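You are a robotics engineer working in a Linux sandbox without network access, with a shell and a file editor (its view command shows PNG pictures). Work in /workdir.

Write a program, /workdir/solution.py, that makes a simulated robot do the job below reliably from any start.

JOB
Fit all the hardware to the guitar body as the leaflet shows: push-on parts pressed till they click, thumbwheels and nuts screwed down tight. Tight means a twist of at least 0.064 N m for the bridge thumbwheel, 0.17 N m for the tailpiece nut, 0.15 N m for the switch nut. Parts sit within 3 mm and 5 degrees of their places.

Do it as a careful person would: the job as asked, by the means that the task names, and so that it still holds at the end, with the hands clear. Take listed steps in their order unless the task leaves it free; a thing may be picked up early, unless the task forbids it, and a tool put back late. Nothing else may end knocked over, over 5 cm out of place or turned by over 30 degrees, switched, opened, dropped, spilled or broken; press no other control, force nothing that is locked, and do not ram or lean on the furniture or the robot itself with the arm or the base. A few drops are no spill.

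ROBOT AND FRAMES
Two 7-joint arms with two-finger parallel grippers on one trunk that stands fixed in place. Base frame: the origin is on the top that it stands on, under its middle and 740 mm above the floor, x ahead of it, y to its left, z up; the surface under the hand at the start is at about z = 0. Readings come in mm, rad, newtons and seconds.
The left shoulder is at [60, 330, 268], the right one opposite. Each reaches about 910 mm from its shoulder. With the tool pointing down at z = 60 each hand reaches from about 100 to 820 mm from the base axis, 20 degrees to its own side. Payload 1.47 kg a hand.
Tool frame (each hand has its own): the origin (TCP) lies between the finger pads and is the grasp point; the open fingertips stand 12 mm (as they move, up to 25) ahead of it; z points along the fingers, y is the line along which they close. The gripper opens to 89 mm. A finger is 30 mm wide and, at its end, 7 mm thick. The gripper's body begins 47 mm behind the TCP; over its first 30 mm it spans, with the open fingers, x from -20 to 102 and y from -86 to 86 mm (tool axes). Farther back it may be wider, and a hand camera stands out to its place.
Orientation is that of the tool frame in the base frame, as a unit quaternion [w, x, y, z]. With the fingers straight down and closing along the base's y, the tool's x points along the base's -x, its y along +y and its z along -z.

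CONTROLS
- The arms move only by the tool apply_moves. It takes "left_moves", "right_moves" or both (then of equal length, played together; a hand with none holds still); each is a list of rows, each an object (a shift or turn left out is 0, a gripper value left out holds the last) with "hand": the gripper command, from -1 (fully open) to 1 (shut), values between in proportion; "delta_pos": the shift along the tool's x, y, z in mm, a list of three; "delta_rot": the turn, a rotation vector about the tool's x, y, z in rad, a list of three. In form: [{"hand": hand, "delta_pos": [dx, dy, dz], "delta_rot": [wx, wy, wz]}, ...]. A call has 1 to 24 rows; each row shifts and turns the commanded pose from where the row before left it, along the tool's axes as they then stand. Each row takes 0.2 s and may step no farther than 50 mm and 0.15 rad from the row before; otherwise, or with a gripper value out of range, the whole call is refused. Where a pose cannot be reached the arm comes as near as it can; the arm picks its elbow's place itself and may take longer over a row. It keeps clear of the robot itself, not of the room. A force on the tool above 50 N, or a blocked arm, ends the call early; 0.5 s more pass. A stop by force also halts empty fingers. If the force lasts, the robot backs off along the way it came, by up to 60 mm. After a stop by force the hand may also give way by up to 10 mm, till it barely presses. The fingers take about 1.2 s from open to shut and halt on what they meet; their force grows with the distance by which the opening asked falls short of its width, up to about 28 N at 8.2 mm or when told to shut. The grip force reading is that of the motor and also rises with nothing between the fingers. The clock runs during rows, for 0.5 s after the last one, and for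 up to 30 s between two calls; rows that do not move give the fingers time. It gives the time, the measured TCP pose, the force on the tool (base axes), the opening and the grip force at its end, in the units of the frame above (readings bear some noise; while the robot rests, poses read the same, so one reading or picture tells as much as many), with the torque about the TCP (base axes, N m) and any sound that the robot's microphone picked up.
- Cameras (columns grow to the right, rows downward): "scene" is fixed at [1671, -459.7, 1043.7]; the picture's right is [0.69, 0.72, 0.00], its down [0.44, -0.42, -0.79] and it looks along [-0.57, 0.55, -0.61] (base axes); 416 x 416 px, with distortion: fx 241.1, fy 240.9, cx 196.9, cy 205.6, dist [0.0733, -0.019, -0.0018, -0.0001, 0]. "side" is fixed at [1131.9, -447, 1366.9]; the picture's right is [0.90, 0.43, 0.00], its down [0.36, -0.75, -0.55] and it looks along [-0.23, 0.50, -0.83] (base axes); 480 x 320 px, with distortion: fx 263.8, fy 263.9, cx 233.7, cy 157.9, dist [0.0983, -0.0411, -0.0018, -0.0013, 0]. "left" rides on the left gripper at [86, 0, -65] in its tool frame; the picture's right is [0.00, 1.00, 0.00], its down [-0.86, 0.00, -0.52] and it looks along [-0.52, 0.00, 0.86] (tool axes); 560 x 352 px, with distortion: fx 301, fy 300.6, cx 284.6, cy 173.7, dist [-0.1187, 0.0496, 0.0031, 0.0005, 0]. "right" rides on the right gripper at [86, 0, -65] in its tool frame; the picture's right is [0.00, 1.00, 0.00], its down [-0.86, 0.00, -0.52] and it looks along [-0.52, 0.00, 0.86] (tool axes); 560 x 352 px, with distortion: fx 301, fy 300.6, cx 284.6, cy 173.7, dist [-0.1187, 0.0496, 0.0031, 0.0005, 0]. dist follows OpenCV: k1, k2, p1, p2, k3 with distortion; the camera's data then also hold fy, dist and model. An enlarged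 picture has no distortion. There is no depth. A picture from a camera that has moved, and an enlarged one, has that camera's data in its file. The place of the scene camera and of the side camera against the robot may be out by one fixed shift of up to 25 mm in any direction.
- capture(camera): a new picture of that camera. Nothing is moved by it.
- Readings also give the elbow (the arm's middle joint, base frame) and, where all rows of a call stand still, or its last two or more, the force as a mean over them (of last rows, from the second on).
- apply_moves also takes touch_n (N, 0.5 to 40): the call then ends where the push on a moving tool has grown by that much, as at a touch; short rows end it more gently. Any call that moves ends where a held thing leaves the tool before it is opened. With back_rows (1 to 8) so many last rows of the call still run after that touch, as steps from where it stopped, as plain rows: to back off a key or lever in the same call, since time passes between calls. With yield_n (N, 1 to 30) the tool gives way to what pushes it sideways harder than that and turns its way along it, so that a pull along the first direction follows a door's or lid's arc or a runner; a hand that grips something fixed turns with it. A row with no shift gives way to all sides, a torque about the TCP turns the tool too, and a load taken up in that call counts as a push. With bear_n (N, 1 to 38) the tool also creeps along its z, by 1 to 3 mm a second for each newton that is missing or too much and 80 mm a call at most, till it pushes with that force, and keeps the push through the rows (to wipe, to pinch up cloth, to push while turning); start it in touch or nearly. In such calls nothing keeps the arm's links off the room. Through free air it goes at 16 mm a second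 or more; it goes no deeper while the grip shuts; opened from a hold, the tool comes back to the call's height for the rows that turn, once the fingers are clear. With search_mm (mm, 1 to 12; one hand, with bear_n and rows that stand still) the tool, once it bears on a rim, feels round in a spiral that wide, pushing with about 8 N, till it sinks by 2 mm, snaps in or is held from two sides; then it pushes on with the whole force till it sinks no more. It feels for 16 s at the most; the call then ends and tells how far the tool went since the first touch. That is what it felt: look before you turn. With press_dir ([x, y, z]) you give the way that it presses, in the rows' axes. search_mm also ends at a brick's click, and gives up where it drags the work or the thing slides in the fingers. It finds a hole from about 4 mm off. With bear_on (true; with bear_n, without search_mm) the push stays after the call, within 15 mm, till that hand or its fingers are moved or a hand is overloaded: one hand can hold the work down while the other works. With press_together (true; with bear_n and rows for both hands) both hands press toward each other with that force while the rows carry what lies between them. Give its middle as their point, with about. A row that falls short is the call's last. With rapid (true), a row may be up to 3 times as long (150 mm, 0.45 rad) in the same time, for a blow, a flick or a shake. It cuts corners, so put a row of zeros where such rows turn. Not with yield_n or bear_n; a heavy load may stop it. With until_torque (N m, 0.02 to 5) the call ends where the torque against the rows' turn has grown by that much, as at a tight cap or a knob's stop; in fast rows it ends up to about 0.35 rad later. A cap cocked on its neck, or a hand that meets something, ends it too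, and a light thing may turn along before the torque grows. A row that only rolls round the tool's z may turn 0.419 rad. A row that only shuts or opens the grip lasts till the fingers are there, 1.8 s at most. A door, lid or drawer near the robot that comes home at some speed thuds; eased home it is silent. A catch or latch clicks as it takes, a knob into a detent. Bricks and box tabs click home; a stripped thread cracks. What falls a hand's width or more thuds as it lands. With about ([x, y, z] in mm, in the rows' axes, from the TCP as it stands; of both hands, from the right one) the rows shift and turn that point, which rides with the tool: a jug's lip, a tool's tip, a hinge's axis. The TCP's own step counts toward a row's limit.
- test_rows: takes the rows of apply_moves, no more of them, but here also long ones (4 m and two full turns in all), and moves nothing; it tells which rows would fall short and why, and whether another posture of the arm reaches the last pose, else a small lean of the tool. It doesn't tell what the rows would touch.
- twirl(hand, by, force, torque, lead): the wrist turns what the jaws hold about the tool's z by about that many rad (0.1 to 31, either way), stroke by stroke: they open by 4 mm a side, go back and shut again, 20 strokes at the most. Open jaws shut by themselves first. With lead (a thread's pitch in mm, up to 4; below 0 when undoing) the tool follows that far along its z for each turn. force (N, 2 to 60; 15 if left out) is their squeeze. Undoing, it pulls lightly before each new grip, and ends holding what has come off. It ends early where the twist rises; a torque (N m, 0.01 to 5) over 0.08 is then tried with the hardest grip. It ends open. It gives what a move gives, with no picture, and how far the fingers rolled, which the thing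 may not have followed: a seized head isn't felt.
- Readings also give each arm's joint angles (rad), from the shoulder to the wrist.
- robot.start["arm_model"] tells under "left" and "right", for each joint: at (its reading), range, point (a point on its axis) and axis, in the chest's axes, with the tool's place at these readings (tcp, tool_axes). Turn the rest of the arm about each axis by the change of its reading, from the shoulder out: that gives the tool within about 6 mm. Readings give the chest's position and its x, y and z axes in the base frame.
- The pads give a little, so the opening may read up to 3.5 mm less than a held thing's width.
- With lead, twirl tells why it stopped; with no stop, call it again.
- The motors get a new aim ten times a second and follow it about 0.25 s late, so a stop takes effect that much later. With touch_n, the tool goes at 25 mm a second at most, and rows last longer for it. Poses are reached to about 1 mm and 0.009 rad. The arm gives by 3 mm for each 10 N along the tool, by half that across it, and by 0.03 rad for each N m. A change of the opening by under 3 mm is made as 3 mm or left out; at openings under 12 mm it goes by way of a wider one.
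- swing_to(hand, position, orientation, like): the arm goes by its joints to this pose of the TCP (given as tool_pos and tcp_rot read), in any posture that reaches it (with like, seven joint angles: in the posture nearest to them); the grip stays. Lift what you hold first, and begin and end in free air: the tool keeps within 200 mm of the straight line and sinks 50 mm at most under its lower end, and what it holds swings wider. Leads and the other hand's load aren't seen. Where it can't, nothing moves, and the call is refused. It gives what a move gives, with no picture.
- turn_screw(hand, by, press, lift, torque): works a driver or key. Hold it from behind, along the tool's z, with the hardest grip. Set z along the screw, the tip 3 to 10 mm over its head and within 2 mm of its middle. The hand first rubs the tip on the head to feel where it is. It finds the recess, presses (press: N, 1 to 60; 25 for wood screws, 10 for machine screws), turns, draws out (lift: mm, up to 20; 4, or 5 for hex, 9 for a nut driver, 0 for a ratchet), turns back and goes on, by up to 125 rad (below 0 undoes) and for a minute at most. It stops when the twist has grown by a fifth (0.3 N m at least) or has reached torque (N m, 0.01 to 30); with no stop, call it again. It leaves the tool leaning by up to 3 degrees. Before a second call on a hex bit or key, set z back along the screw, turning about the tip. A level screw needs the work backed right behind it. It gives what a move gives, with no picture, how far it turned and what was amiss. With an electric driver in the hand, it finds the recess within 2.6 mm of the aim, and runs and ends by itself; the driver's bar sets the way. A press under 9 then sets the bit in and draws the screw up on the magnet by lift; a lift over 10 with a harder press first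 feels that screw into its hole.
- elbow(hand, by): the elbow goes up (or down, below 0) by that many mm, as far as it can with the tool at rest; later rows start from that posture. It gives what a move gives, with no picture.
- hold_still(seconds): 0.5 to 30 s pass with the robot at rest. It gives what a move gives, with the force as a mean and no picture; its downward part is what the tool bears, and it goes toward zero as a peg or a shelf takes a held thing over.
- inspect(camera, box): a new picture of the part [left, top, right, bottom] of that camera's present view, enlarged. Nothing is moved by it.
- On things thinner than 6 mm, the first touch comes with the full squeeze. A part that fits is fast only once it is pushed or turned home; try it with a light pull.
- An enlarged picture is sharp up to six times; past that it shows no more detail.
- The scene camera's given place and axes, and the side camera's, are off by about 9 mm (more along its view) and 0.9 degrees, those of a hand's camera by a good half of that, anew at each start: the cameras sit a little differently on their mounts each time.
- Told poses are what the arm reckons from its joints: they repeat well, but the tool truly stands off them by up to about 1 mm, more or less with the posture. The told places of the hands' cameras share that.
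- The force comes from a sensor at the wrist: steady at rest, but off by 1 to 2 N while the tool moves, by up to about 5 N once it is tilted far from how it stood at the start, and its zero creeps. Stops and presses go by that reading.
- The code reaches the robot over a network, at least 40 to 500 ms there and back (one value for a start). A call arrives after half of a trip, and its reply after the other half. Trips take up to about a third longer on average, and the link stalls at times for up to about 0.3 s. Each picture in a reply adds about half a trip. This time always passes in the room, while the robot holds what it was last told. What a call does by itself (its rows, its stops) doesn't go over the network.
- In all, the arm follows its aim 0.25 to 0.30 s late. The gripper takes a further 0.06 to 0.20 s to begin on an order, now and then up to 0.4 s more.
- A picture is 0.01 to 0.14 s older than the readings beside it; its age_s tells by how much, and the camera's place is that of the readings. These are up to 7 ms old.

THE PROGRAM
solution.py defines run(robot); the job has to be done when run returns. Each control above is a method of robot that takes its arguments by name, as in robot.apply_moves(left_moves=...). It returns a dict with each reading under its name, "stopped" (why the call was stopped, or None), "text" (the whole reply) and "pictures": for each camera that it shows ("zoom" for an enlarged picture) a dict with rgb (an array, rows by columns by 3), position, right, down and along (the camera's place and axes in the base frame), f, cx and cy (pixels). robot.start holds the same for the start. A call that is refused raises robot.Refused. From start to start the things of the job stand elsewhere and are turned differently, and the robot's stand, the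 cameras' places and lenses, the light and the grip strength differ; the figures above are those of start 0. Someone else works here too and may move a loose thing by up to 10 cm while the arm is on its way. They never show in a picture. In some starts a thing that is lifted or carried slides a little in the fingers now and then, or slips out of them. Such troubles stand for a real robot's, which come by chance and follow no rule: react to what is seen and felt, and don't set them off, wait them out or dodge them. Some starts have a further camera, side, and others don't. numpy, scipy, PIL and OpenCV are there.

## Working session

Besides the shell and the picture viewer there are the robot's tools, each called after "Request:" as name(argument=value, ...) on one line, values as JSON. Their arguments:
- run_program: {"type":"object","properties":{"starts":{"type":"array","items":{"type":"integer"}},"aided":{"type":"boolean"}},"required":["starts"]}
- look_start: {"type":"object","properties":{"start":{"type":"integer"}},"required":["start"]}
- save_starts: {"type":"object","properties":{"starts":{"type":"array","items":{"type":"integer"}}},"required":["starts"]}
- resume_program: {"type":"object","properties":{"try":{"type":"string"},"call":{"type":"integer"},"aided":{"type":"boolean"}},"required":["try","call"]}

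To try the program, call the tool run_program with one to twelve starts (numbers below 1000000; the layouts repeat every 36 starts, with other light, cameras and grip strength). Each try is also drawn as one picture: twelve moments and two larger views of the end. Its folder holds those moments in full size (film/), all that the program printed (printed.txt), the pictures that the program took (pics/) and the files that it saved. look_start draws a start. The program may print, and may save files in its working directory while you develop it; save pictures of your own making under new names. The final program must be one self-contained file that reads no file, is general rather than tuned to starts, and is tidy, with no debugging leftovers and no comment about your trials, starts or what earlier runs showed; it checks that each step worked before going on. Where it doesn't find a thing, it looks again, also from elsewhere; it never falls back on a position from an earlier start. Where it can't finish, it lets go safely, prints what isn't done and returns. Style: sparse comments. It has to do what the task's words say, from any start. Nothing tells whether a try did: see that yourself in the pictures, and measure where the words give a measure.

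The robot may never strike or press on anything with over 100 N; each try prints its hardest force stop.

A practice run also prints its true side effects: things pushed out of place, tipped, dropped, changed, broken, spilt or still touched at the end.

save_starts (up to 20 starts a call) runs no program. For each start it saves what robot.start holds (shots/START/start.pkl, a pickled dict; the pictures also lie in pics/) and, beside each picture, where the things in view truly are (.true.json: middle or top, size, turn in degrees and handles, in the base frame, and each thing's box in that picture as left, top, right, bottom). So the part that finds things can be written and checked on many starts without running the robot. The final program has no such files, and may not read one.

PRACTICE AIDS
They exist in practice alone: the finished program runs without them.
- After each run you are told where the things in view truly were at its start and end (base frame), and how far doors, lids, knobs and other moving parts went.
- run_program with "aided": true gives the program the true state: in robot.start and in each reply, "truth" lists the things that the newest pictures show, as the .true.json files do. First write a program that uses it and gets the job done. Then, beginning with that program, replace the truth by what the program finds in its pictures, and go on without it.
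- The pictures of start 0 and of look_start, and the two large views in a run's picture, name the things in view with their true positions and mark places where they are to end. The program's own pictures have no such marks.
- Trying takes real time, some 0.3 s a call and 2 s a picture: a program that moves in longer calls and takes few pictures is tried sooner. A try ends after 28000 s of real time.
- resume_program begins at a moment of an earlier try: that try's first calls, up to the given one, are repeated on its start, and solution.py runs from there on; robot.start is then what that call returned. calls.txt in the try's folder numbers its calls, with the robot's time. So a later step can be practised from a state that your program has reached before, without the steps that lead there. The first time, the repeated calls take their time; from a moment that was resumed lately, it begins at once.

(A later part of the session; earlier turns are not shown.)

```bash
cd /workdir; cat src/20_hand.py src/30_models.py
```

```text
# ---------------------------------------------------------------- hands

DOWN = np.diag([-1., 1., -1.])
CAMERA = Pose([86, 0, -65], np.array([[0, 1, 0], [-.8565, 0, -.5162], [-.5162, 0, .8565]]).T)
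REACH = 595
CRUISE = 165


class Trouble(Exception):
    pass


def down(yaw, pitch=0.):
    """Fingers down, the camera on the side opposite to `yaw`; `pitch` raises the camera."""
    return turn(yaw * Z) @ turn(pitch * Y) @ DOWN


def tip_depth(width):
    """How far the fingertips stand ahead of the TCP at this opening."""
    return float(np.interp(width, [0, 12, 24, 35, 45, 56, 67, 78, 89],
                           [24, 24.6, 24.7, 24.2, 23.3, 21.6, 19.1, 16, 12]))


def finger_ends(width):
    """The edges of the pads and shells at the ends of both fingers, in the tool's frame."""
    end = tip_depth(width)
    layers = [(oblong(29, 100, 2.4, (0, end - 50.7)), (0, 2)), (oblong(31, 100, 2.2, (0, end - 50)), (2, 7))]
    return Shape([np.array([[x, side * (width / 2 + y), z] for x, z in outline for y in span])
                  for side in (1, -1) for outline, span in layers], step=0.7, keep=lambda p: p[2] > end - 14)


def finger(side, width):
    """The faces of a body round one whole finger, in the tool's frame."""
    return faces([[x, side * (width / 2 + y), tip_depth(width) - back] for x in (15.5, -15.5)
                  for y, back in ((0, 0), (7, 0), (14, 12), (0, 70), (22, 70))])


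class Hand:
    def __init__(self, robot, name):
        self.robot, self.name = robot, name
        self.side = 1 if name == 'left' else -1
        self.model = {k: np.array(v) for k, v in robot.start['arm_model'][name].items()}
        self.chest = Pose(robot.start['chest position'], np.array(robot.start['chest axes']).T)
        self.shoulder = self.chest(self.model['point'][0])
        self.mount, self.white, self.heard = Pose(), np.ones(3), False
        self.read(robot.start)
        self.lens = self.look()

    def read(self, reply):
        w, x, y, z = reply[self.name + '_tcp_rot']
        self.pose = Pose(reply[self.name + '_tool_pos'], Rotation.from_quat([x, y, z, w]).as_matrix())
        self.force = np.array(reply[self.name + '_wrist_force'])
        self.joints = np.array(reply[self.name + '_joint angles'])
        self.width = reply[self.name + '_grip_width']
        self.heard |= 'snap' in reply['text'] or 'click' in reply['text']
        return reply['stopped']

    def azimuth(self, point):
        return heading(np.subtract(point, self.shoulder))

    def roll(self, pose):
        """The wrist's angle from the middle of its range, for a tool that points roughly down."""
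        return wrap(heading(pose.R[:, 0] + np.cross(Z, pose.R[:, 1])) - self.azimuth(pose.p))

    def stretch(self, pose):
        """The distance from the shoulder to the wrist joint."""
        d = (pose([0, 0, -247]) - self.shoulder) @ pose.R
        return math.hypot(d[2], math.hypot(d[0], d[1]) - 76)

    def reaches(self, point):
        return self.stretch(Pose([*point[:2], 90], DOWN)) < REACH

    def eased(self, pose):
        """The pose, drawn toward the shoulder as far as a bent elbow needs."""
        while self.stretch(pose) > REACH:
            pose = pose.shifted(5 * unit(self.shoulder - pose([0, 0, -247])))
        return pose

    def posture(self, pose):
        """Joint angles that reach the pose with the elbow up, and by how many mm they miss it."""
        m = self.model

        def error(q):
            tool = Pose(m['tcp'], m['tool_axes'].T)
            for i in reversed(range(7)):
                R = turn(unit(m['axis'][i]) * (q[i] - m['at'][i]))
                tool = Pose(m['point'][i] - R @ m['point'][i], R) @ tool
            tool = self.chest @ tool
            return np.r_[tool.p - pose.p, 200 * turn_vector(tool.R @ pose.R.T), 3 * q[2], q[4]]

        low, high = m['range'].T + [[0.1], [-0.1]]
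        best = min((least_squares(error, [-self.azimuth(pose.p), 0, 0, 1.8, 0, 1.3, q], bounds=(low, high), max_nfev=40)
                    for q in (-2, 0, 2)), key=lambda s: s.cost)
        return best.x.tolist(), np.linalg.norm(best.fun[:6])

    def rows(self, rows, **options):
        return self.read(self.robot.apply_moves(**{self.name + '_moves': rows}, **options))

    def go(self, *poses, step=40., **options):
        """Straight through the poses; returns why it stopped short, if it did."""
        rows, last = [], self.pose
        for pose in poses:
            spin = turn_vector(last.R.T @ pose.R)
            n = max(1, math.ceil(distance(pose.p, last.p) / step), math.ceil(np.linalg.norm(spin) / 0.145))
            for i in range(n):
                shift = (pose.p - last.p) @ last.R @ turn(spin * i / n) / n
                rows.append({'delta_pos': shift.tolist(), 'delta_rot': (spin / n).tolist()})
            last = pose
        for i in range(0, len(rows), 24):
            stopped = self.rows(rows[i:i + 24], **options)
            if stopped:
                return stopped

    def rise(self, by, **options):
        return self.go(self.pose.shifted(by * Z), **options)

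    def travel(self, goal):
        """Up, across by the joints, and down."""
        if distance(self.pose.p[:2], goal.p[:2]) > 60 or apart(Pose(goal.p, self.pose.R), goal) > 40:
            if self.pose.p[2] < CRUISE - 5:
                self.rise(CRUISE - self.pose.p[2])
            self.swing(Pose([*goal.p[:2], max(goal.p[2], CRUISE)], goal.R))
        if apart(self.pose, goal) > 2:
            self.go(goal)
        if apart(self.pose, goal) > 5:
            raise Trouble(f'the {self.name} hand was stopped on its way')

    def swing(self, goal):
        x, y, z, w = Rotation.from_matrix(goal.R).as_quat().tolist()
        try:
            self.read(self.robot.swing_to(hand=self.name, position=goal.p.tolist(), orientation=[w, x, y, z],
                                          like=self.posture(goal)[0]))
        except self.robot.Refused:
            raise Trouble(f'the {self.name} hand finds no way to {goal.p.round()}')

    def open_to(self, width):
        self.rows([{'hand': float(np.clip(1 - width / 44.5, -1, 1))}])

    def shut(self):
        self.rows([{'hand': 1.}])

    def view(self, picture):
        return View(picture, self.mount, [(self.pose, finger(side, self.width), 1.5) for side in (1, -1)], self.white)

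    def look(self):
        return self.view(self.robot.capture(camera=self.name)['pictures'][self.name])

    def zoom(self, points, margin=6.):
        """An enlarged picture of the points, with that many mm of room around them."""
        lens = self.lens
        lens.camera = self.pose @ CAMERA @ self.mount
        points = np.reshape(points, (-1, 3))
        uv = lens.project(points)
        low, high = uv.min(0), uv.max(0)
        half = (high - low) / 2 + margin * lens.scale(points.mean(0))
        half = np.clip((half / lens.size).max(), 1 / 12, 0.49) * lens.size
        centre = np.clip((low + high) / 2, half, lens.size - half)
        box = np.r_[centre - half, centre + half].round().astype(int).tolist()
        return self.view(self.robot.inspect(camera=self.name, box=box)['pictures']['zoom'])

    def park(self):
        spot = Pose([380, 430 * self.side, 260], down(math.pi + 0.3 * self.side))
        if apart(self.pose, spot) > 20:
            self.travel(spot)

    def facing(self, point, R, away):
        """The tool's pose that has the point in the middle of the picture, that far away."""
        return self.eased(Pose(point - R @ CAMERA([0, -0.1 * away, away]), R))


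def apart(a, b):
    return distance(a.p, b.p) + 100 * np.linalg.norm(turn_vector(a.R.T @ b.R))


# ---------------------------------------------------------------- the guitar and its hardware (mm)

TOP = 42.
BODY = curve([176, 35.3, 164.4, 37.1, 157.9, 43.3, 159.4, 51.3, 166.4, 59.2, 184.4, 66, 200.5, 75, 208.7, 83.4,
              207, 93.3, 196.6, 105.7, 180.1, 116.2, 159.1, 124.5, 136.4, 127.2, 110, 125.1, 83.6, 119.2, 60.5, 111.5,
              37.4, 109.1, 17.6, 111.2, -2.2, 117.5, -22.1, 127.9, -45, 139.3, -71.5, 147.6, -101.2, 151.7,
              -129.1, 147.2, -151.8, 137.1, -171.6, 120.3, -188.2, 95.9, -200.3, 68.1, -206.8, 36.8, -209.3, 3.7,
              -210.1, -32.7, -205.9, -64.1, -197.6, -90.7, -183.3, -116.2, -161.9, -136.7, -138.3, -150.2,
              -114.4, -153.8, -88, -150.1, -65.2, -142.4, -45.8, -131.4, -25.7, -120.2, -2.2, -113.2, 20.9, -111.6,
              44, -113.6, 66.9, -118.7, 93.4, -122.8, 119.9, -122.4, 142.8, -119.3, 156.9, -113, 165, -104.7,
              166.7, -95.4, 160.1, -88.1, 147.9, -76.5, 137.9, -66.7, 133.6, -58.4, 136.4, -49.1, 143, -40.8,
              151.2, -36.7, 162.8, -35.5, 176, -35.7], 420, closed=False)
PLATE = curve([-43.9, 20.7, -49.9, 20, -54.7, 16.4, -59, 12.7, -59.7, 7.4, -57.4, 1.2, -52.6, -3.7, -47.6, -6.3,
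               -29.5, -12.9, -9, -19.5, 10.4, -25.1, 26.2, -29.5, 39.8, -31.9, 51.6, -32.3, 64, -31.3, 72.9, -28.8,
               76.9, -25.3, 79, -19.7, 78.8, -14.1, 76.1, -6.3, 70.4, 2.8, 62.8, 11.9, 57, 16.7, 50.1, 19.5,
               42.1, 20.7], 80, closed=False)
CAVITIES, POTS = (-26, 68), ((-158, -82), (-132, -121), (-100, -87), (-72, -122))
SWITCH = (128, 90)
GUITAR = Shape(
    [lathe((2.35, 43), (2.35, 61.7), (1.45, 63.1), at=(-76, v)) for v in (37, -37)]
    + [lathe((2.9, 43), (2.9, 63.5), (1.8, 65.2), at=(-124, v)) for v in (41, -41)]
    + [lathe((3, 44), (3, 54.3), (2, 55.8), at=pot) for pot in POTS]
    + [lathe((2.5, 50), (2.5, 55.6), (1.6, 57), at=(u, -78)) for u in (12, 92)]
    + [lathe((5.5, 44), (5.5, 52), at=SWITCH), lathe((3.6, 52), (3.6, 58), at=SWITCH),
       lathe((2, 58), (2, 68.8), (1.27, 70), at=SWITCH)],
    [raised(oblong(w, h, at=(u, 0)), z) for u in CAVITIES for w, h, z in ((40.5, 72, 41.55), (6.8, 20.8, 26.4))]
    + [raised(circle(1.85, (u, v), 8), 26.4) for u in (120, 162) for v in (18, -18)],
    [raised(BODY, 40.73)], step=2.)


def bores(r, height, *places):
    """The two mouths of holes that go right through."""
    return [raised(circle(r, (x, 0))[::way], z) for x in places for z, way in ((height, 1), (0, -1))]


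def row(length, y, z):
    return np.array([[x, y, z] for x in np.linspace(-length / 2, length / 2, 9)])


class Kind:
    """A sort of part. Its frame has the origin under its middle, z up and x along its length."""

    def __init__(self, name, colour, solids, loops, skin, width, period=0.):
        self.name, self.colour, self.skin, self.width, self.period = name, colour, skin, width, period
        self.shape = Shape(solids, loops, step=1. if not period else 2.)
        self.points = np.concatenate(solids)
        self.height = self.points[:, 2].max()
        self.radius = np.linalg.norm(self.points[:, :2], axis=1).max()
        self.middle = self.height / 2 * Z

    def resting(self, roll):
        """Its pose on a level top when rolled about its x."""
        R = turn(roll * X)
        return Pose([0, -(R @ self.middle)[1], -(self.points @ R[2]).min()], R)


def rim(r, z):
    return raised(circle(r + 0.01), z + 0.01)


def knob(colour):
    return Kind(colour + ' knob', colour, [lathe((11.25, 0), (11.25, 14.9), (0.3, 18.8))],
                [rim(11.25, 14.9), rim(3.3, 0)[::-1]], np.r_[rim(7.5, 13), rim(4, 15)], 22.7)


def pickup(colour):
    bobbins = [prism(oblong(70, 18.7, 9.35, (0, y)), 21, 27.3) for y in (9.5, -9.5)]
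    poles = [raised(circle(2.55, (x, y), 8), 27.4) for x in range(-25, 26, 10) for y in (9.45, -9.45)]
    return Kind(colour + ' pickup', colour, [prism(oblong(68, 36), 0, 21)] + bobbins, poles,
                np.concatenate([row(50, y, 27) for y in (-15.5, -3.5, 3.5, 15.5)]), 38.1, math.pi)


WHEEL = Kind('thumbwheel', 'brass', [lathe((11.2, 0), (10.75, 7.9))], bores(2.8, 7.9, 0), rim(7, 7.7), 22.9)
NUT = Kind('tailpiece nut', 'chrome', [lathe((11.25, 0), (11.25, 10.2), (8.95, 13.7), (0.3, 16))],
           [rim(8.95, 13.7), rim(3.3, 0)[::-1]], np.r_[rim(7, 13), rim(4, 14)], 22.2)
COLLAR = Kind('switch nut', 'black', [lathe((12.05, 0), (12.05, 9))], bores(6.05, 9, 0), rim(9, 8.7), 24.4)
WASHER = Kind('switch washer', 'cream', [lathe((17.4, 0), (17.4, 2))], bores(6.1, 2, 0), rim(13, 2), 34.8)
TIP = Kind('switch tip', 'red', [lathe((5.6, 0), (6.1, 2.9), (6.1, 15.8), (4.45, 19), (0.3, 19.4))],
           [rim(2.4, 0)[::-1]], np.r_[rim(2.5, 7), rim(2.5, 13)], 12.2)
HOLDER = Kind('holder', 'black', [lathe((9.9, 0), (9.9, 4.3))], bores(6.5, 4.3, 0), rim(8.2, 4), 20.)
TAILPIECE = Kind('tailpiece', 'black', [prism(oblong(103.6, 19, 8.3), 0, 13.3)], bores(4.05, 13.3, -41, 41),
                 row(64, 0, 12), 18.7, math.pi)
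BRIDGE = Kind('bridge', 'chrome', [prism(oblong(89.3, 13.6, 5.3), 0, 10.2), prism(oblong(60.3, 6.5), 10.2, 14.6)],
              bores(3.1, 10.2, -37, 37) + [raised(oblong(61, 9.3), 10.21)], row(60, 0, 6), 13.9, math.pi)
RING = Kind('pickup ring', 'cream', [prism(oblong(91.7, 49.9, 3.3), 0, 7.75)],
            [raised(oblong(71.4, 39.5), 7.75), raised(oblong(71.4, 39.5)[::-1], 0)],
            raised(oblong(82, 44.7, 4), 7.5), 49.9, math.pi)
GUARD = Kind('pickguard', 'red', [prism(PLATE, 0, 3.7)], bores(3.15, 3.7, -40, 40),
             np.r_[row(90, 10, 3), row(60, -6, 3) + 20 * X], 53.2, 2 * math.pi)
BLACK_KNOB, ORANGE_KNOB, BLACK_PICKUP, CREAM_PICKUP = knob('black'), knob('orange'), pickup('black'), pickup('cream')
```

```bash
cd /workdir; cat src/40_finding.py dev/spy.py dev/off.py dev/e5.py mk.sh show.py
```

```text
# ---------------------------------------------------------------- finding things

def rough_guitar(views):
    """Where the guitar's outline best encloses what is blue-green in the views."""
    cell, votes, best = 4., [], (-1.,)
    x, y = np.meshgrid(np.arange(200, 860, cell), np.arange(-500, 500, cell))
    grid = np.dstack([x, y, np.full_like(x, TOP)])
    for view in views:
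        seen = view.shows(grid.reshape(-1, 3)).reshape(x.shape)
        r, g, b = np.moveaxis(view.colours(grid) + 10, -1, 0)
        teal = np.log((g + b) / r)
        low, high = np.percentile(teal[seen], [30, 97])
        votes.append(seen * np.clip(4 * (teal - low) / (high - low) - 1.5, -1, 1))
    votes = np.mean(votes, 0).astype(np.float32)
    for yaw in np.arange(0, 2 * math.pi, 0.05):
        outline = flat(0, 0, 0, yaw)(raised(BODY, 0))[:, :2] / cell + 60
        mask = cv2.fillPoly(np.zeros((121, 121), np.float32), [outline.round().astype(np.int32)], 1)
        score = cv2.filter2D(votes, -1, 2 * mask - cv2.dilate(mask, np.ones((13, 13))), borderType=cv2.BORDER_CONSTANT)
        best = max(best, (score.max(), x.flat[score.argmax()], y.flat[score.argmax()], 0., yaw))
    return flat(*best[1:])


def calibrate(hand, centre):
    """Finds how the camera truly sits on the hand, from the guitar seen all round and from the fingers.

    Returns the guitar's pose, or None if the pictures don't show it."""
    def mount(x):
        pose = Pose().nudged(x)
        return Pose(pose.p, pose.R * [1, 1, 1 - x[6] / 100])

    views, ends, outward = [], [], hand.azimuth(centre) + math.pi
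    hand.white = np.ones(3)
    for spin, pitch, away in ((-2.4, 0, 300), (-1.2, 0, 270), (0, 0.45, 340), (2.4, 0.15, 280), (1.2, 0.3, 240)):
        hand.travel(hand.facing(centre, down(outward + spin, pitch), away))
        views.append(hand.look())
    guess = rough_guitar(views)
    sights = [(v, GUITAR, lambda x, v=v, i=i: (guess.nudged(x[:6] + x[13 + 6 * i:19 + 6 * i]), v.told @ mount(x[6:])))
              for i, v in enumerate(views)]
    spread = [15, 15, 0, 0, 0, 5] + [8, 8, 8, 1.5, 1.5, 1.5]
    x, support = fit(sights, np.zeros(43), spread + [0] * 31, (24, 16, 10, 6, 3))
    if support.mean() < 0.6:
        return None
    hand.mount = mount(x[6:])
    hand.travel(hand.eased(Pose(guess([0, -35, 220]), down(outward, 0.3))))
    for width in (20, 45, 89):
        hand.open_to(width)
        shape = finger_ends(hand.width)
        view = hand.zoom(hand.pose(shape.P))
        ends.append((view, shape, lambda x, v=view, tool=hand.pose: (tool, v.told @ mount(x[6:]))))
        view.covers = []
    x, _ = fit(sights + ends, x, spread + [1] + [0.5, 0.5, 0.5, 0.1, 0.1, 0.1] * 5, (16, 10, 5, 3, 3))
    hand.mount, guitar = mount(x[6:]), guess.nudged(x[:6])
    beside = guitar(raised(BODY[np.abs(BODY[:, 0]) < 130] * [1, 1.25], 0))
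    grey = np.concatenate([v.colours(beside[v.shows(beside)]) for v in views if v.shows(beside).any()]) + 1
    hand.white = np.median(grey / grey.mean(1, keepdims=True), 0)
    return guitar


class Chart:
    """A picture laid out on one level, with its edges sorted into eight directions."""

    CELL = 1.25

    def __init__(self, view, centre, half, z):
        self.view, self.z = view, z
        n = math.ceil(half / self.CELL)
        steps = np.arange(-n, n + 1) * self.CELL
        self.corner = np.array(centre[:2]) + steps[0]
        self.grid = np.stack([*np.meshgrid(steps + centre[0], steps + centre[1]), np.full((len(steps),) * 2, z)], -1)
        self.seen = view.shows(self.grid.reshape(-1, 3)).reshape(self.grid.shape[:2])
        smooth = cv2.GaussianBlur(view.rgb, (0, 0), max(0.3, 0.4 * view.scale(np.r_[centre[:2], z])))
        rgb = view.pixels(view.project(self.grid), smooth)
        light = np.sqrt(rgb.mean(2) / 100 + 0.25)
        gx, gy = cv2.Sobel(rgb, -1, 1, 0) / 4, cv2.Sobel(rgb, -1, 0, 1) / 4
        xx, yy, xy = (gx * gx).sum(2), (gy * gy).sum(2), (gx * gy).sum(2)
        self.edges = (xx + yy) / (xx + yy + (20 * light) ** 2) * self.seen
        across = np.arctan2(2 * xy, xx - yy) / 2
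        self.layers = np.array([cv2.GaussianBlur(self.edges * (np.cos(across - k * math.pi / 8) ** 8 - 0.27) / 0.73,
                                                 (0, 0), 0.8) for k in range(8)], np.float32)

    def cast(self, points):
        """The cells in which these points appear."""
        eye = self.view.camera.p
        return ((eye + (points - eye) * (self.z - eye[2]) / (points[..., 2:] - eye[2]))[..., :2] - self.corner) / self.CELL

    def match(self, shape, pose, reach):
        """How well the shape's edges match for each shift of up to `reach` cells."""
        index = shape.visible(pose.inverse()(self.view.camera.p))
        weight = np.cumsum(shape.weight[index])
        index = index[np.searchsorted(weight, (np.arange(64) + 0.5) / 64 * weight[-1])]
        at = self.cast(pose(shape.P[index]))
        dx, dy = (self.cast(pose(shape.P[index] + 0.1 * shape.T[index])) - at).T
        layer = np.round(np.arctan2(dx, -dy) / math.pi * 8).astype(int) % 8
        windows = np.lib.stride_tricks.sliding_window_view(self.layers, (2 * reach + 1,) * 2, (1, 2))
        j, i = (at.round().astype(int) - reach).clip(0, windows.shape[1] - 1).T
        return windows[layer, i, j].mean(0)


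def matches(kind, view, centre, radius, rolls=(0,), count=3):
    """The poses round `centre`, on its level, in which the part's edges show best, with their scores."""
    chart = Chart(view, centre, radius + kind.radius + kind.height + 5, centre[2] + kind.height / 2)
    reach, found = math.ceil(radius / Chart.CELL), []
    for roll in rolls:
        rest = kind.resting(roll)
        period = 2 * math.pi if abs(math.sin(roll)) > 0.5 else kind.period
        yaws = np.linspace(0, period, max(1, math.ceil(period * max(kind.radius, 14) / 4.5)), endpoint=False)
        scores = np.array([chart.match(kind.shape, flat(*centre, yaw) @ rest, reach) for yaw in yaws])
        best = scores.max(0)
        i, j = np.nonzero((best == ndimage.maximum_filter(best, 11)) & (best > 0.2))
        for k in np.argsort(-best[i, j])[:count]:
            shift = np.array([j[k] - reach, i[k] - reach, 0]) * Chart.CELL
            found.append((best[i[k], j[k]], flat(*(centre + shift), yaws[scores[:, i[k], j[k]].argmax()]) @ rest))
    return sorted(found, key=lambda f: -f[0])


def settle(kind, views, guess):
    """The best fit in two views, for a guess from the first, whatever the part lies or leans on."""
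    eye, middle = views[0].camera.p, guess(kind.middle)
    upright = guess.R[2, 2] > 0.9
    turns = [(level, np.zeros(3)) for level in (0, 8, 18, 26, TOP)]
    if kind.period:
        along = guess.R[:, 0]
        turns += [(0, way * axis) for way in (1, -1) for axis in
                  [0.18 * along] + [slant * np.cross(Z, along) for slant in (0.09, 0.18, 0.27)]]
    elif not upright:
        turns += [(level, math.pi * Z) for level, _ in turns]
    spread = [3, 3, 2] + ([6, 6, 6] if kind.period else [1, 1, 0] if upright else [5, 5, 15])
    fits = []
    for level, spin in turns:
        R = turn(spin) @ guess.R
        z = level - ((kind.points - kind.middle) @ R[2]).min()
        at = eye + (middle - eye) * (z - eye[2]) / (middle - eye)[2]
        fits.append(align(kind.shape, views, Pose(at - R @ kind.middle, R), spread, (12, 6, 3)))
    return max(fits, key=lambda f: f[1])


# ---- dev logging
import pickle, re
np.set_printoptions(precision=2, suppress=True, linewidth=200)
LOG = []
TAG = ['']
HANDS = {}
class Spy:
    def __init__(s, robot, verbose=True):
        s.robot, s.start, s.Refused, s.n, s.last, s.verbose = robot, robot.start, robot.Refused, 0, robot.start, verbose
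    def __getattr__(s, name):
        f = getattr(s.robot, name)
        def call(**kw):
            r = f(**kw); s.n += 1
            if name in ('capture', 'inspect'):
                h = kw['camera']; p = dict(r['pictures'][h if name == 'capture' else 'zoom'])
                p['rgb'] = cv2.imencode('.jpg', p['rgb'], [1, 95])[1]
                p.update(n=s.n, hand=h, tag=TAG[0], truth=r.get('truth'), **{k: s.last.get(h + '_' + k) for k in ('tool_pos', 'tcp_rot', 'grip_width', 'joint angles')})
                if h in HANDS: p.update(mount=(HANDS[h].mount.p, HANDS[h].mount.R), white=HANDS[h].white)
                LOG.append(p)
            elif name != 'test_rows':
                s.last = r
                h = kw.get('hand') or ('left' if 'left_moves' in kw else 'right')
                opts = {k: v for k, v in kw.items() if not k.endswith('_moves') and k not in ('like', 'orientation', 'hand')}
                extra = [l for l in r['text'].split('\n') if l.strip() and not re.match(r'(time|left_|right_|chest|left joints|right joints|stopped)', l)]
                if s.verbose: print(f"  #{s.n} t={r['time']:.0f} {name} {h[0]} {opts or ''} p={r[h+'_tool_pos']} F={r[h+'_wrist_force']} Mz={r[h+'_moment'][2]} w={r[h+'_grip_width']} g={r[h+'_grasp_force']} e={r[h+'_elbow'][2]:.0f}/{r[h+'_joint angles'][2]:.1f} {'STOP:'+re.sub(r'stopped in |[(].*?hand[)]: |; the commanded.*', '', r['stopped']).replace('the force on the tool changed by as much as was asked','touch') if r['stopped'] else ''} {extra or ''}")
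            return r
        return call
def dump(): pickle.dump(LOG, open('log.pkl', 'wb'))
FIX = {'left': np.array([-2.24, 0.67, 11.92, -0.62, 0.05, -0.77]), 'right': np.array([-1.9, -0.52, 2.24, 0.95, 0.47, 0.07])}
import sys, glob, pickle, time; sys.path[:0]=['/workdir/dev','/workdir/tmp']
for f in sorted(glob.glob('/workdir/src/*.py')): exec(compile(open(f).read(),f,'exec'))
from viz import *
def load(run):
    L=pickle.load(open(glob.glob(f'/workdir/runs/{run}*/log.pkl')[0] if '_' not in run else f'/workdir/runs/{run}/log.pkl','rb'))
    for p in L:
        p['rgb']=cv2.imdecode(p['rgb'],1)
        w,x,y,z=p['tcp_rot']; p['tool']=Pose(p['tool_pos'],Rotation.from_quat([x,y,z,w]).as_matrix())
    return L
def view(p,mount=None):
    return View(p,mount or Pose(*p['mount']),[(p['tool'], finger(side, p['grip_width']), 1.5) for side in (1,-1)],p.get('white',1.))
SURVEY=['016_start14']+[f'017_start{s}' for s in (4,9,13,22,27,65,108)]
def cal2(run,h):
    c=pickle.load(open('/workdir/tmp/cal2.pkl','rb'))[run,h]; return Pose(*c[:2]),Pose(*c[2:])
KINDS={'saddle bridge':BRIDGE,'tailpiece':TAILPIECE,'switch washer':WASHER,'black pickup':BLACK_PICKUP,'cream pickup':CREAM_PICKUP,'pickup ring':RING,'bridge thumbwheel':WHEEL,'tailpiece nut':NUT,'volume knob':ORANGE_KNOB,'tone knob':BLACK_KNOB,'switch nut':COLLAR,'switch tip':TIP,'pickguard':GUARD}
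def things(L):
    T=[]
    for p in L:
        t=p['truth'] or []
        for o in (t['things'] if isinstance(t,dict) else t):
            if not any(o['name']==q['name'] and distance(o['centre'],q['centre'])<5 for q in T): T.append(o)
    return T
PAIRS=['018_start63']+[f'019_start{s}' for s in (59,36,52,48,43,44)]
def small(p,c,lim=4.):
    v=view(p); s=lim/v.scale(np.array(c,float))
    if s>=1: return v
    q=dict(p); H,W=p['rgb'].shape[:2]; w,h=round(W*s),round(H*s); sx,sy=w/W,h/H
    q['rgb']=cv2.resize(p['rgb'],(w,h),interpolation=cv2.INTER_AREA); q['f']=p['f']*sx; q['fy']=p.get('fy',p['f'])*sy; q['cx']=(p['cx']+.5)*sx-.5; q['cy']=(p['cy']+.5)*sy-.5
    return view(q)
def run(robot):
    robot = Spy(robot, False)
    L, R = Hand(robot, 'left'), Hand(robot, 'right'); HANDS.update(left=L, right=R)
    G = rough_guitar([View(robot.start['pictures']['scene'])])
    L.park(); R.park()
    K = {'saddle bridge':BRIDGE,'tailpiece':TAILPIECE,'switch washer':WASHER,'black pickup':BLACK_PICKUP,'cream pickup':CREAM_PICKUP,'pickup ring':RING,'bridge thumbwheel':WHEEL,'tailpiece nut':NUT,'volume knob':ORANGE_KNOB,'tone knob':BLACK_KNOB,'switch nut':COLLAR,'switch tip':TIP,'pickguard':GUARD}
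    try:
      for h in (R, L):
        TAG[0] = 'cal'; G = calibrate(h, G.p + TOP*Z)
        TAG[0] = 'tile'
        for x in (410, 600):
            Q = np.array([x, 360*h.side, 10.]); h.travel(h.facing(Q, down(math.pi, .45), 400))
            for y in (-100, 100): h.zoom([Q + [i, y + j, 0] for i in (-125, 125) for j in (-150, 150)], 3)
        TAG[0] = 'extra'; h.travel(h.facing(np.array([450, 360*h.side, 10.]), down(math.pi, .45), 400)); h.look()
        T = []
        for p in LOG:
            for o in p['truth'] or []:
                if o['name'] in K and o['centre'][1]*h.side > 0 and not any(o['name'] == q['name'] and distance(o['centre'], q['centre']) < 5 for q in T): T.append(o)
        for o in T:
            k = K[o['name']]; P = np.array(o['centre'], float); Q = np.array([max(P[0], 410), P[1], 10])
            TAG[0] = ('top', o['name'], o['centre'])
            h.travel(h.facing(Q, down(h.azimuth(Q)+math.pi, .45), 260)); h.zoom(P + raised(circle(k.radius + 40), 0), 0)
            TAG[0] = ('hover', o['name'], o['centre'])
            yaw = math.radians(o['yaw']) + math.pi/2 if k.period else h.azimuth(P)
            if k is TIP: yaw = math.radians(o['yaw']) + math.pi/2
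            c = sorted((Pose([P[0], P[1], P[2] + 75], down(yaw + j*math.pi)) for j in (0, 1)), key=lambda p: abs(h.roll(p)))
            h.travel(c[0]); h.zoom(P + raised(circle(k.radius + 12), 0), 0)
            if k is TIP and abs(h.roll(c[1])) < 2.7:
                h.travel(c[1]); h.zoom(P + raised(circle(k.radius + 12), 0), 0)
        h.park()
    finally:
        dump()
#!/bin/bash
# mk.sh [dev files]: solution.py = src + dev files
cd /workdir; cat src/*.py "$@" > solution.py; python3 -m py_compile solution.py
#!/usr/bin/env python3
# show.py RUN cols scale [numbers | a-b] : montage of a run's pictures to tmp/a.png
import sys, glob, os, re
sys.path.insert(0,'/workdir/tmp')
from mont import mont
run=glob.glob(f'/workdir/runs/{int(sys.argv[1]):03d}_*')[0]
fs={int(os.path.basename(f).split('_')[0]):f for f in glob.glob(run+'/pics/*.png')}
sel=[]
for a in sys.argv[4:] or ['1-99999']:
    lo,hi=(map(int,a.split('-')) if '-' in a else (int(a),int(a)))
    sel+=[fs[n] for n in sorted(fs) if lo<=n<=hi]
os.remove('/workdir/tmp/a.png') if os.path.exists('/workdir/tmp/a.png') else None
mont(sel[:40],'/workdir/tmp/a.png',int(sys.argv[2]),float(sys.argv[3])); print(len(sel))
```

```bash
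cd /workdir; cat dev/e2.py dev/e3.py; cat tmp/p4.py; cat dev/viz.py; cat tmp/v3.py; ls runs/019_start59 runs/019_start59/film | head -40; cat start0/pics/000_scene.true.json 2>/dev/null | head -50; ls shots/0 shots/0/pics
```

```text
def run(robot):
    robot = Spy(robot)
    L, R = Hand(robot, 'left'), Hand(robot, 'right')
    def park(h): h.travel(Pose([380, 450*h.side, 220], down(math.pi + .3*h.side)))
    for h in (L, R):
        h.mount = Pose().nudged(FIX[h.name]); h.swing(Pose([380, 430*h.side, 260], down(math.pi + .3*h.side)))
    G = flat(539, -35, 0, math.radians(92.66)) @ flat(0, 1.2)
    def best(h, P, yaw):
        return min((Pose(P, down(yaw + k*math.pi)) for k in (0, 1)), key=lambda p: abs(h.roll(p)))
    def pick(h, P, yaw, w, up, extra=14):
        T = best(h, np.array(P) + (up + tip_depth(w) + .6)*Z, yaw)
        h.open_to(w + extra); h.travel(T.shifted(45*Z)); h.zoom(P, 40); h.go(T.shifted(20*Z)); h.go(T, step=4, touch_n=5); h.shut(); h.rise(45)
        return up + tip_depth(w) + .6
    def relay(d, w, yaw=math.pi-.5):
        P = G([-10, 80, 42]); T = best(L, P + d*Z, yaw)
        L.travel(T.shifted(25*Z)); L.go(T.shifted(6*Z)); L.go(T.shifted(-2*Z), step=1.5, touch_n=3); L.open_to(w+10); L.rise(50); park(L)
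        return P
    def insert(h, S, yaw, d, top, low, **kw):
        T = best(h, S + d*Z, h.azimuth(S) + math.pi if yaw is None else yaw)
        h.travel(T.shifted((top+25)*Z)); h.zoom([h.pose([0,0,d]), S+top*Z], 30); h.go(T.shifted((top+12)*Z)); h.go(T.shifted((top+3)*Z))
        h.go(T.shifted((low-3)*Z), step=1.5, touch_n=4); print('bottom at', h.pose.p[2]-d)
    def press(h, d, forces=(10, 20, 30, 38)):
        for f in forces:
            h.rows([{}]*4, bear_n=f); print('bottom at', h.pose.p[2]-d)
    def leave(h, w, S, m=40):
        h.open_to(w+6); h.rise(45); h.zoom(S+50*Z, m)
    def screw(h, d, tq):
        h.rows([{}]*3, bear_n=4)
        for k in range(4):
            if h.read(robot.twirl(hand=h.name, by=25, force=20, torque=tq, lead=1.0)): break
        print('bottom at', h.pose.p[2]-d)
    gy = math.radians(92.66)
    print('== wheel'); d = pick(L, [534, 379, 8], math.pi/2, 23, 1.5); S = G([-76, 37, 0]); insert(L, S, None, d, 63, 43); screw(L, d, .09); L.rise(45); L.zoom(S+50*Z, 30)
    print('== tail'); d = pick(L, [438, 377, 8], 0, 19, 3); P = relay(d, 19, math.pi/2); d = pick(R, P, math.pi/2, 19, 3); S = G([-124, 0, 0]); insert(R, S, gy+math.pi/2, d, 65, 42); press(R, d, (10, 20)); leave(R, 19, S, 70); park(R)
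    print('== nut'); d = pick(L, [420, 266, 8], math.pi/2+1.57, 23, 1.5); P = relay(d, 23); d = pick(R, P, 0, 23, 1.5); S = G([-124, -41, 0]); insert(R, S, None, d, 65, 55); screw(R, d, .22); R.rise(45); R.zoom(S+60*Z, 30)
    print('== pickup'); d = pick(R, [613, -411, 8], math.radians(82+90), 38, 17.5); S = G([-26, 0, 0]); insert(R, S, gy+math.pi/2, d, 42, 26); press(R, d); leave(R, 38, S, 70)
    print('== ring'); d = pick(R, [512, -319, 8], math.radians(87+90), 50, 1.5); insert(R, S, gy+math.pi/2, d, 54, 42); press(R, d); leave(R, 50, S, 70); park(R)
    print('== washer'); d = pick(L, [520, 255, 18], math.pi/2, 35, -3.5); S = G([128, 90, 0]); insert(L, S, None, d, 70, 46); leave(L, 35, S)
    print('== snut'); d = pick(L, [505, 470, 0], math.pi, 24, 1.5); insert(L, S, None, d, 70, 44); screw(L, d, .2); L.rise(45); L.zoom(S+55*Z, 30)
    print('== knob'); d = pick(L, [398, 461, 0], math.pi/2, 23, 3); P = relay(d, 23); d = pick(R, P, 0, 23, 3); S = G([-100, -87, 0]); insert(R, S, None, d, 56, 44); press(R, d); leave(R, 23, S)
    dump()
def run(robot):
    robot = Spy(robot)
    L, R = Hand(robot, 'left'), Hand(robot, 'right')
    def park(h): h.travel(Pose([380, 450*h.side, 220], down(math.pi + .3*h.side)))
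    for h in (L, R): h.mount = Pose().nudged(FIX[h.name])
    G = flat(539, -35, 0, math.radians(92.66)) @ flat(0, 1.2)
    def best(h, P, yaw):
        return min((Pose(P, down(yaw + k*math.pi)) for k in (0, 1)), key=lambda p: abs(h.roll(p)))
    def pick(h, P, yaw, w, up, extra=14):
        T = best(h, np.array(P) + (up + tip_depth(w) + .6)*Z, yaw)
        h.open_to(w + extra); h.travel(T.shifted(45*Z)); h.zoom(P, 40); h.go(T.shifted(20*Z)); h.go(T, step=4, touch_n=5); h.shut(); h.rise(45)
        return up + tip_depth(w) + .6
    def insert(h, S, yaw, d, top, low, **kw):
        T = best(h, S + d*Z, h.azimuth(S) + math.pi if yaw is None else yaw)
        h.travel(T.shifted((top+25)*Z)); h.zoom([h.pose([0,0,d]), S+top*Z], 30); h.go(T.shifted((top+12)*Z)); h.go(T.shifted((top+3)*Z))
        h.go(T.shifted((low-3)*Z), step=1.5, touch_n=4); print('bottom at', h.pose.p[2]-d)
    def press(h, d, forces=(10, 20, 30, 38), **kw):
        for f in forces:
            try: h.rows([{}]*4, bear_n=f, **kw)
            except robot.Refused as e: print(e)
            print('bottom at', h.pose.p[2]-d)
        h.rows([{}]*5, bear_n=1, yield_n=1)
    def leave(h, w, S, m=40):
        h.open_to(w+6); h.rise(45); h.zoom(S+50*Z, m)
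    def poke(h, S, z, **kw):
        h.shut(); T = best(h, S + (z+24.6)*Z, h.azimuth(S)); h.travel(T.shifted(20*Z)); h.go(T.shifted(5*Z)); h.go(T.shifted(-4*Z), step=1.5, touch_n=3); press(h, 24.6, **kw); h.rise(45); h.zoom(S+50*Z, 30)
    gy = math.radians(92.66)
    R.rise(30)
    print('== knob'); poke(R, G([-100, -87, 0]), 65.5, yield_n=2)
    print('== ring'); S = G([-26, 0, 0]); d = pick(R, [565, -343, 8], math.radians(86+90), 50, 1.5); insert(R, S, gy+math.pi/2, d, 54, 42); press(R, d, (10,15,20,25,30), yield_n=2); leave(R, 50, S, 70)
    print('== guard'); Gd = flat(417, -359, 18, math.pi/2)
    T = Pose(Gd([24, 1, -1]), down(math.pi/2, 0.25)); T = T @ Pose([0, 0, -22.5]); print(R.roll(T))
    R.open_to(68); R.travel(T.shifted(45*Z)); R.zoom(Gd.p, 80); R.go(T.shifted(20*Z)); R.go(T, step=4, touch_n=5); R.shut(); held = R.pose.inverse() @ Gd; R.rise(45); R.look()
    seat = G @ flat(62, -85, 50); T = seat @ held.inverse()
    R.travel(T.shifted(30*Z)); R.look(); R.go(T.shifted(12*Z)); R.go(T.shifted(-3*Z), step=1.5, touch_n=4); print((R.pose@held).p); R.look()
    R.open_to(60); R.rise(45); R.look(); park(R)
    poke(L, G([52, -78, 0]), 55, press_dir=[0.4, 0, 0.9])
    print('== strip'); S = G([-76, 37, 0]); L.open_to(34); T = best(L, S + 69.5*Z, L.azimuth(S)); L.travel(T.shifted(20*Z)); L.go(T)
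    for tq in (.1, .15, .2, .3, .45, .7):
        L.read(robot.twirl(hand='left', by=3, force=20, torque=tq, lead=1.0))
    L.rise(50)
    S = G([128, 90, 0]); L.open_to(36); T = best(L, S + 72*Z, L.azimuth(S)); L.travel(T.shifted(20*Z)); L.go(T)
    for tq in (.2, .3, .4, .5, .7):
        L.read(robot.twirl(hand='left', by=3, force=20, torque=tq, lead=1.0))
    L.rise(50); L.look()
    dump()
__name__='x'; exec(open('tmp/p1.py').read()); __name__='__main__'
from multiprocessing import Pool
G1=[WHEEL,NUT,COLLAR,BLACK_KNOB,HOLDER]
def one(run):
    out=[]
    for k,c,a,b in pairs(run):
        V=[small(a,c),small(b,c)]; sup={}
        for q in (G1 if k in G1+[ORANGE_KNOB] else [TAILPIECE,BRIDGE] if k in (TAILPIECE,BRIDGE) else [])+[k]:
            r=solve(q,c,V); sup[q.name]=r[1] if r else 0
        col=[np.median(v.colours(r[0](k.skin)),0)/np.median(v.rgb[::4,::4].mean(2)) for v in V]
        out.append((k.name,sup,np.array([[m.mean(),m[1]/m[0],m[2]/m[0]] for m in col])))
    return out
import __main__; 
R=[x for run in PAIRS for x in one(run)]
for k in KINDS.values():
    a=[r for r in R if r[0]==k.name]
    if not a: continue
    c=np.array([r[2] for r in a])
    print(f'{k.name:14s} top',c[:,0].min(0),c[:,0].max(0),'slant',c[:,1].min(0),c[:,1].max(0),{n[:10]:round(min(r[1][k.name]-r[1][n] for r in a),2) for n in a[0][1] if n!=k.name})
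import sys, pickle, cv2, numpy as np, math
sys.path[:0]=['/workdir/tmp','/workdir/dev']
from mont import mont
np.set_printoptions(precision=2,suppress=True,linewidth=200)
def draw(view,shape,pose,im=None,up=1,col=(0,255,0),gamma=1):
    if im is None:
        im=(255*(view.rgb[:,:,::-1]/255).clip(0,1)**gamma).astype(np.uint8)
        im=cv2.resize(im,None,fx=up,fy=up,interpolation=cv2.INTER_CUBIC) if up!=1 else im.copy()
    idx=shape.visible(pose.inverse()(view.camera.p)); P=pose(shape.P[idx]); P=P[view.shows(P)]
    for u in view.project(P):
        u=(u+.5)*up-.5
        x,y=int(round(u[0])),int(round(u[1])); im[max(y,0):y+1,max(x,0):x+1]=col
        if up>1: im[max(y,0):y+2,max(x,0):x+2]=col
    return im
exec(open('dev/off.py').read())
L=load(sys.argv[1])
ims=[p['rgb'][:,:,::-1].copy() for p in L if isinstance(p['tag'],tuple) and (len(sys.argv)<4 or p['tag'][1] in sys.argv[3].split(','))]
mont(ims,'tmp/a.png',6,float(sys.argv[2]))
runs/019_start59:
calls.txt
film
film.png
log.pkl
pics
printed.txt
solution.py

runs/019_start59/film:
00_0s.png
01_19s.png
02_38s.png
03_51s.png
04_69s.png
05_87s.png
06_107s.png
07_130s.png
08_156s.png
09_175s.png
10_208s.png
11_237s.png
shots/0:
pics
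start.pkl

shots/0/pics:
000_left.json
000_left.png
000_left.true.json
000_right.json
000_right.png
000_right.true.json
000_scene.json
000_scene.png
000_scene.true.json
000_side.json
000_side.png
000_side.true.json
```

View /workdir/start0/pics/000_side.png

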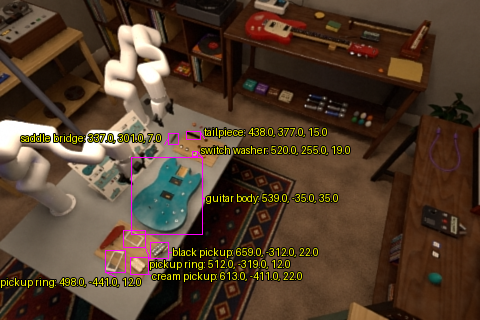

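```bash
cd /workdir; export OMP_NUM_THREADS=1 OPENBLAS_NUM_THREADS=1; python3 tmp/v3.py 019_start59 0.5; cat tmp/p1.py; cat shots/0/pics/000_scene.true.json | head -c 1500; cat tmp/starts.py; cat tmp/f3.py
```

```text
exec(open('dev/off.py').read())
cv2.setNumThreads(1)
def pairs(run):
    L=[p for p in load(run) if isinstance(p['tag'],tuple)]; out=[]
    for p in L:
        if p['tag'][0]=='top': top=p
        else: out.append((KINDS[p['tag'][1]],np.array(p['tag'][2]),top,p))
    return out
ROLLS={TIP:(0,math.pi/2),BRIDGE:(0,math.pi/2)}
def solve(k,c,V):
    best=None
    for s,g in matches(k,V[0],np.r_[c[:2],4.],6,ROLLS.get(k,(0,)),1):
        r=settle(k,V,g)
        if best is None or r[1]>best[1]: best=r
    return best
def one(run):
    out=[]
    for k,c,a,b in pairs(run):
        V=[small(a,c),small(b,c)]; t=time.time(); r=solve(k,c,V)
        out.append((run,k.name,c,r[0].p,r[0].R,r[1],time.time()-t) if r else None)
    return out
if __name__=='__main__':
    from multiprocessing import Pool
    with Pool(2) as P: R=P.map(one,PAIRS)
    pickle.dump(R,open('tmp/p1.pkl','wb'))
    for k in KINDS.values():
        a=[r for x in R for r in x if r and r[1]==k.name]
        if not a: continue
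        e=np.array([Pose(r[3],r[4])(k.middle)-r[2] for r in a]); tilt=np.degrees(np.arccos([abs(r[4][2,2]) for r in a]))
        print(f'{k.name:14s}',len(a),'err',e.mean(0),e.std(0),np.abs(e).max(0),'sup',np.percentile([r[5] for r in a],[0,50,100]),'tilt',np.percentile(tilt,[50,100]),f't={np.mean([r[6] for r in a]):.2f}')
    print(sum(r is None for x in R for r in x))
{"time_s": 0.0, "things": [{"name": "guitar body", "centre": [539.0, -35.0, 35.0], "size": [421.0, 307.0, 70.0], "yaw": 93.0, "tilt": 0, "foot_top_z": [0.0, 70.0], "box": [87, 205, 157, 256]}, {"name": "saddle bridge", "centre": [337.0, 301.0, 7.0], "size": [14.0, 90.0, 15.0], "yaw": -180.0, "tilt": 90, "foot_top_z": [0.0, 14.0], "box": [146, 192, 157, 198]}, {"name": "tailpiece", "centre": [438.0, 377.0, 15.0], "size": [19.0, 104.0, 13.0], "yaw": 90.0, "tilt": 0, "foot_top_z": [8.0, 21.0], "box": [163, 193, 173, 200]}, {"name": "switch washer", "centre": [520.0, 255.0, 19.0], "size": [35.0, 35.0, 2.0], "yaw": 90.0, "tilt": 0, "foot_top_z": [18.0, 20.0]}, {"name": "black pickup", "centre": [659.0, -312.0, 22.0], "size": [38.0, 70.0, 28.0], "yaw": -19.0, "tilt": 0, "foot_top_z": [8.0, 36.0], "box": [81, 257, 97, 270]}, {"name": "pickup ring", "centre": [512.0, -319.0, 12.0], "size": [50.0, 92.0, 8.0], "yaw": 87.0, "tilt": 0, "foot_top_z": [8.0, 16.0], "box": [69, 243, 84, 257]}, {"name": "cream pickup", "centre": [613.0, -411.0, 22.0], "size": [38.0, 70.0, 28.0], "yaw": 82.0, "tilt": 0, "foot_top_z": [8.0, 36.0], "box": [59, 262, 72, 277]}, {"name": "pickup ring", "centre": [498.0, -441.0, 12.0], "size": [50.0, 92.0, 8.0], "yaw": -167.0, "tilt": 0, "foot_top_z": [8.0, 16.0], "box": [40, 253, 63, 269]}, {"name": "bridge thumbwheel", "centre": [520.0, 315.0, 12.0], "size": [23.0, 23.0, 8.0], "yaw": 90.0, "tilt":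 0, "foot_top_z": [8.0, 16.0]}, {"name": "tailpiece nut", "centre": import sys; sys.path[:0]=['dev','tmp']
from geo import *
import json
from mont import mont
for hand,out in (('left','tmp/a.png'),('right','tmp/b.png')):
    ims=[]
    for s in range(36):
        d=pickle.load(open(f'shots/{s}/start.pkl','rb'))
        T=json.load(open(f'shots/{s}/pics/000_side.true.json'))['things']
        y0=[t for t in T if t['name']=='switch washer'][0]['centre'][1]-255
        if hand=='left': y,x=np.meshgrid(np.arange(170,500,1.05)+y0,np.arange(320,680,1.15))
        else: y,x=np.meshgrid(np.arange(-540,-240,1.3)+y0,np.arange(360,710,1.3))
        im=View(d['pictures'][hand]).sample(np.stack([x,y,x*0+15],-1))[:,:,::-1].copy()
        cv2.putText(im,str(s),(3,18),0,.6,(0,255,255),2); ims.append(im)
    mont(ims,out,6 if hand=='left' else 9)
exec(open('dev/off.py').read())
R=pickle.load(open('tmp/f2.pkl','rb')); rows=[r for a,T in R for r in a]
print(np.array([r['W'] for r in rows if r['kind']=='holder'][::14]).T)
for name,k in KINDS.items():
    a=[r for r in rows if r['kind']==k.name]; ok=[r for r in a if r['ok']]; n=sum(o['name']==name for _,T in R for o in T)
    def feat(rs):
        m=np.array([np.median(r['col'],0)/r['ref'] for r in rs]); return np.c_[m.mean(1),m[:,1]/m[:,0],m[:,2]/m[:,0]]
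    f=feat(ok)
    print(f"{k.name:14s} {len(ok)}/{n} t={np.mean([r['t'] for r in a]):.1f} s {min(r['s'] for r in ok):.2f}-{max(r['s'] for r in ok):.2f} sup {min(r['sup'] for r in ok):.2f}-{max(r['sup'] for r in ok):.2f} col",f.min(0),f.max(0))
    bad={}
    for r in a:
        if not r['ok']: bad.setdefault(r['lab'],[]).append(r)
    print('     ',[(l,round(float(max(r['s'] for r in b)),2),round(max(r['sup'] for r in b),2)) for l,b in sorted(bad.items(),key=lambda b:-max(r['s'] for r in b[1]))][:5])
```

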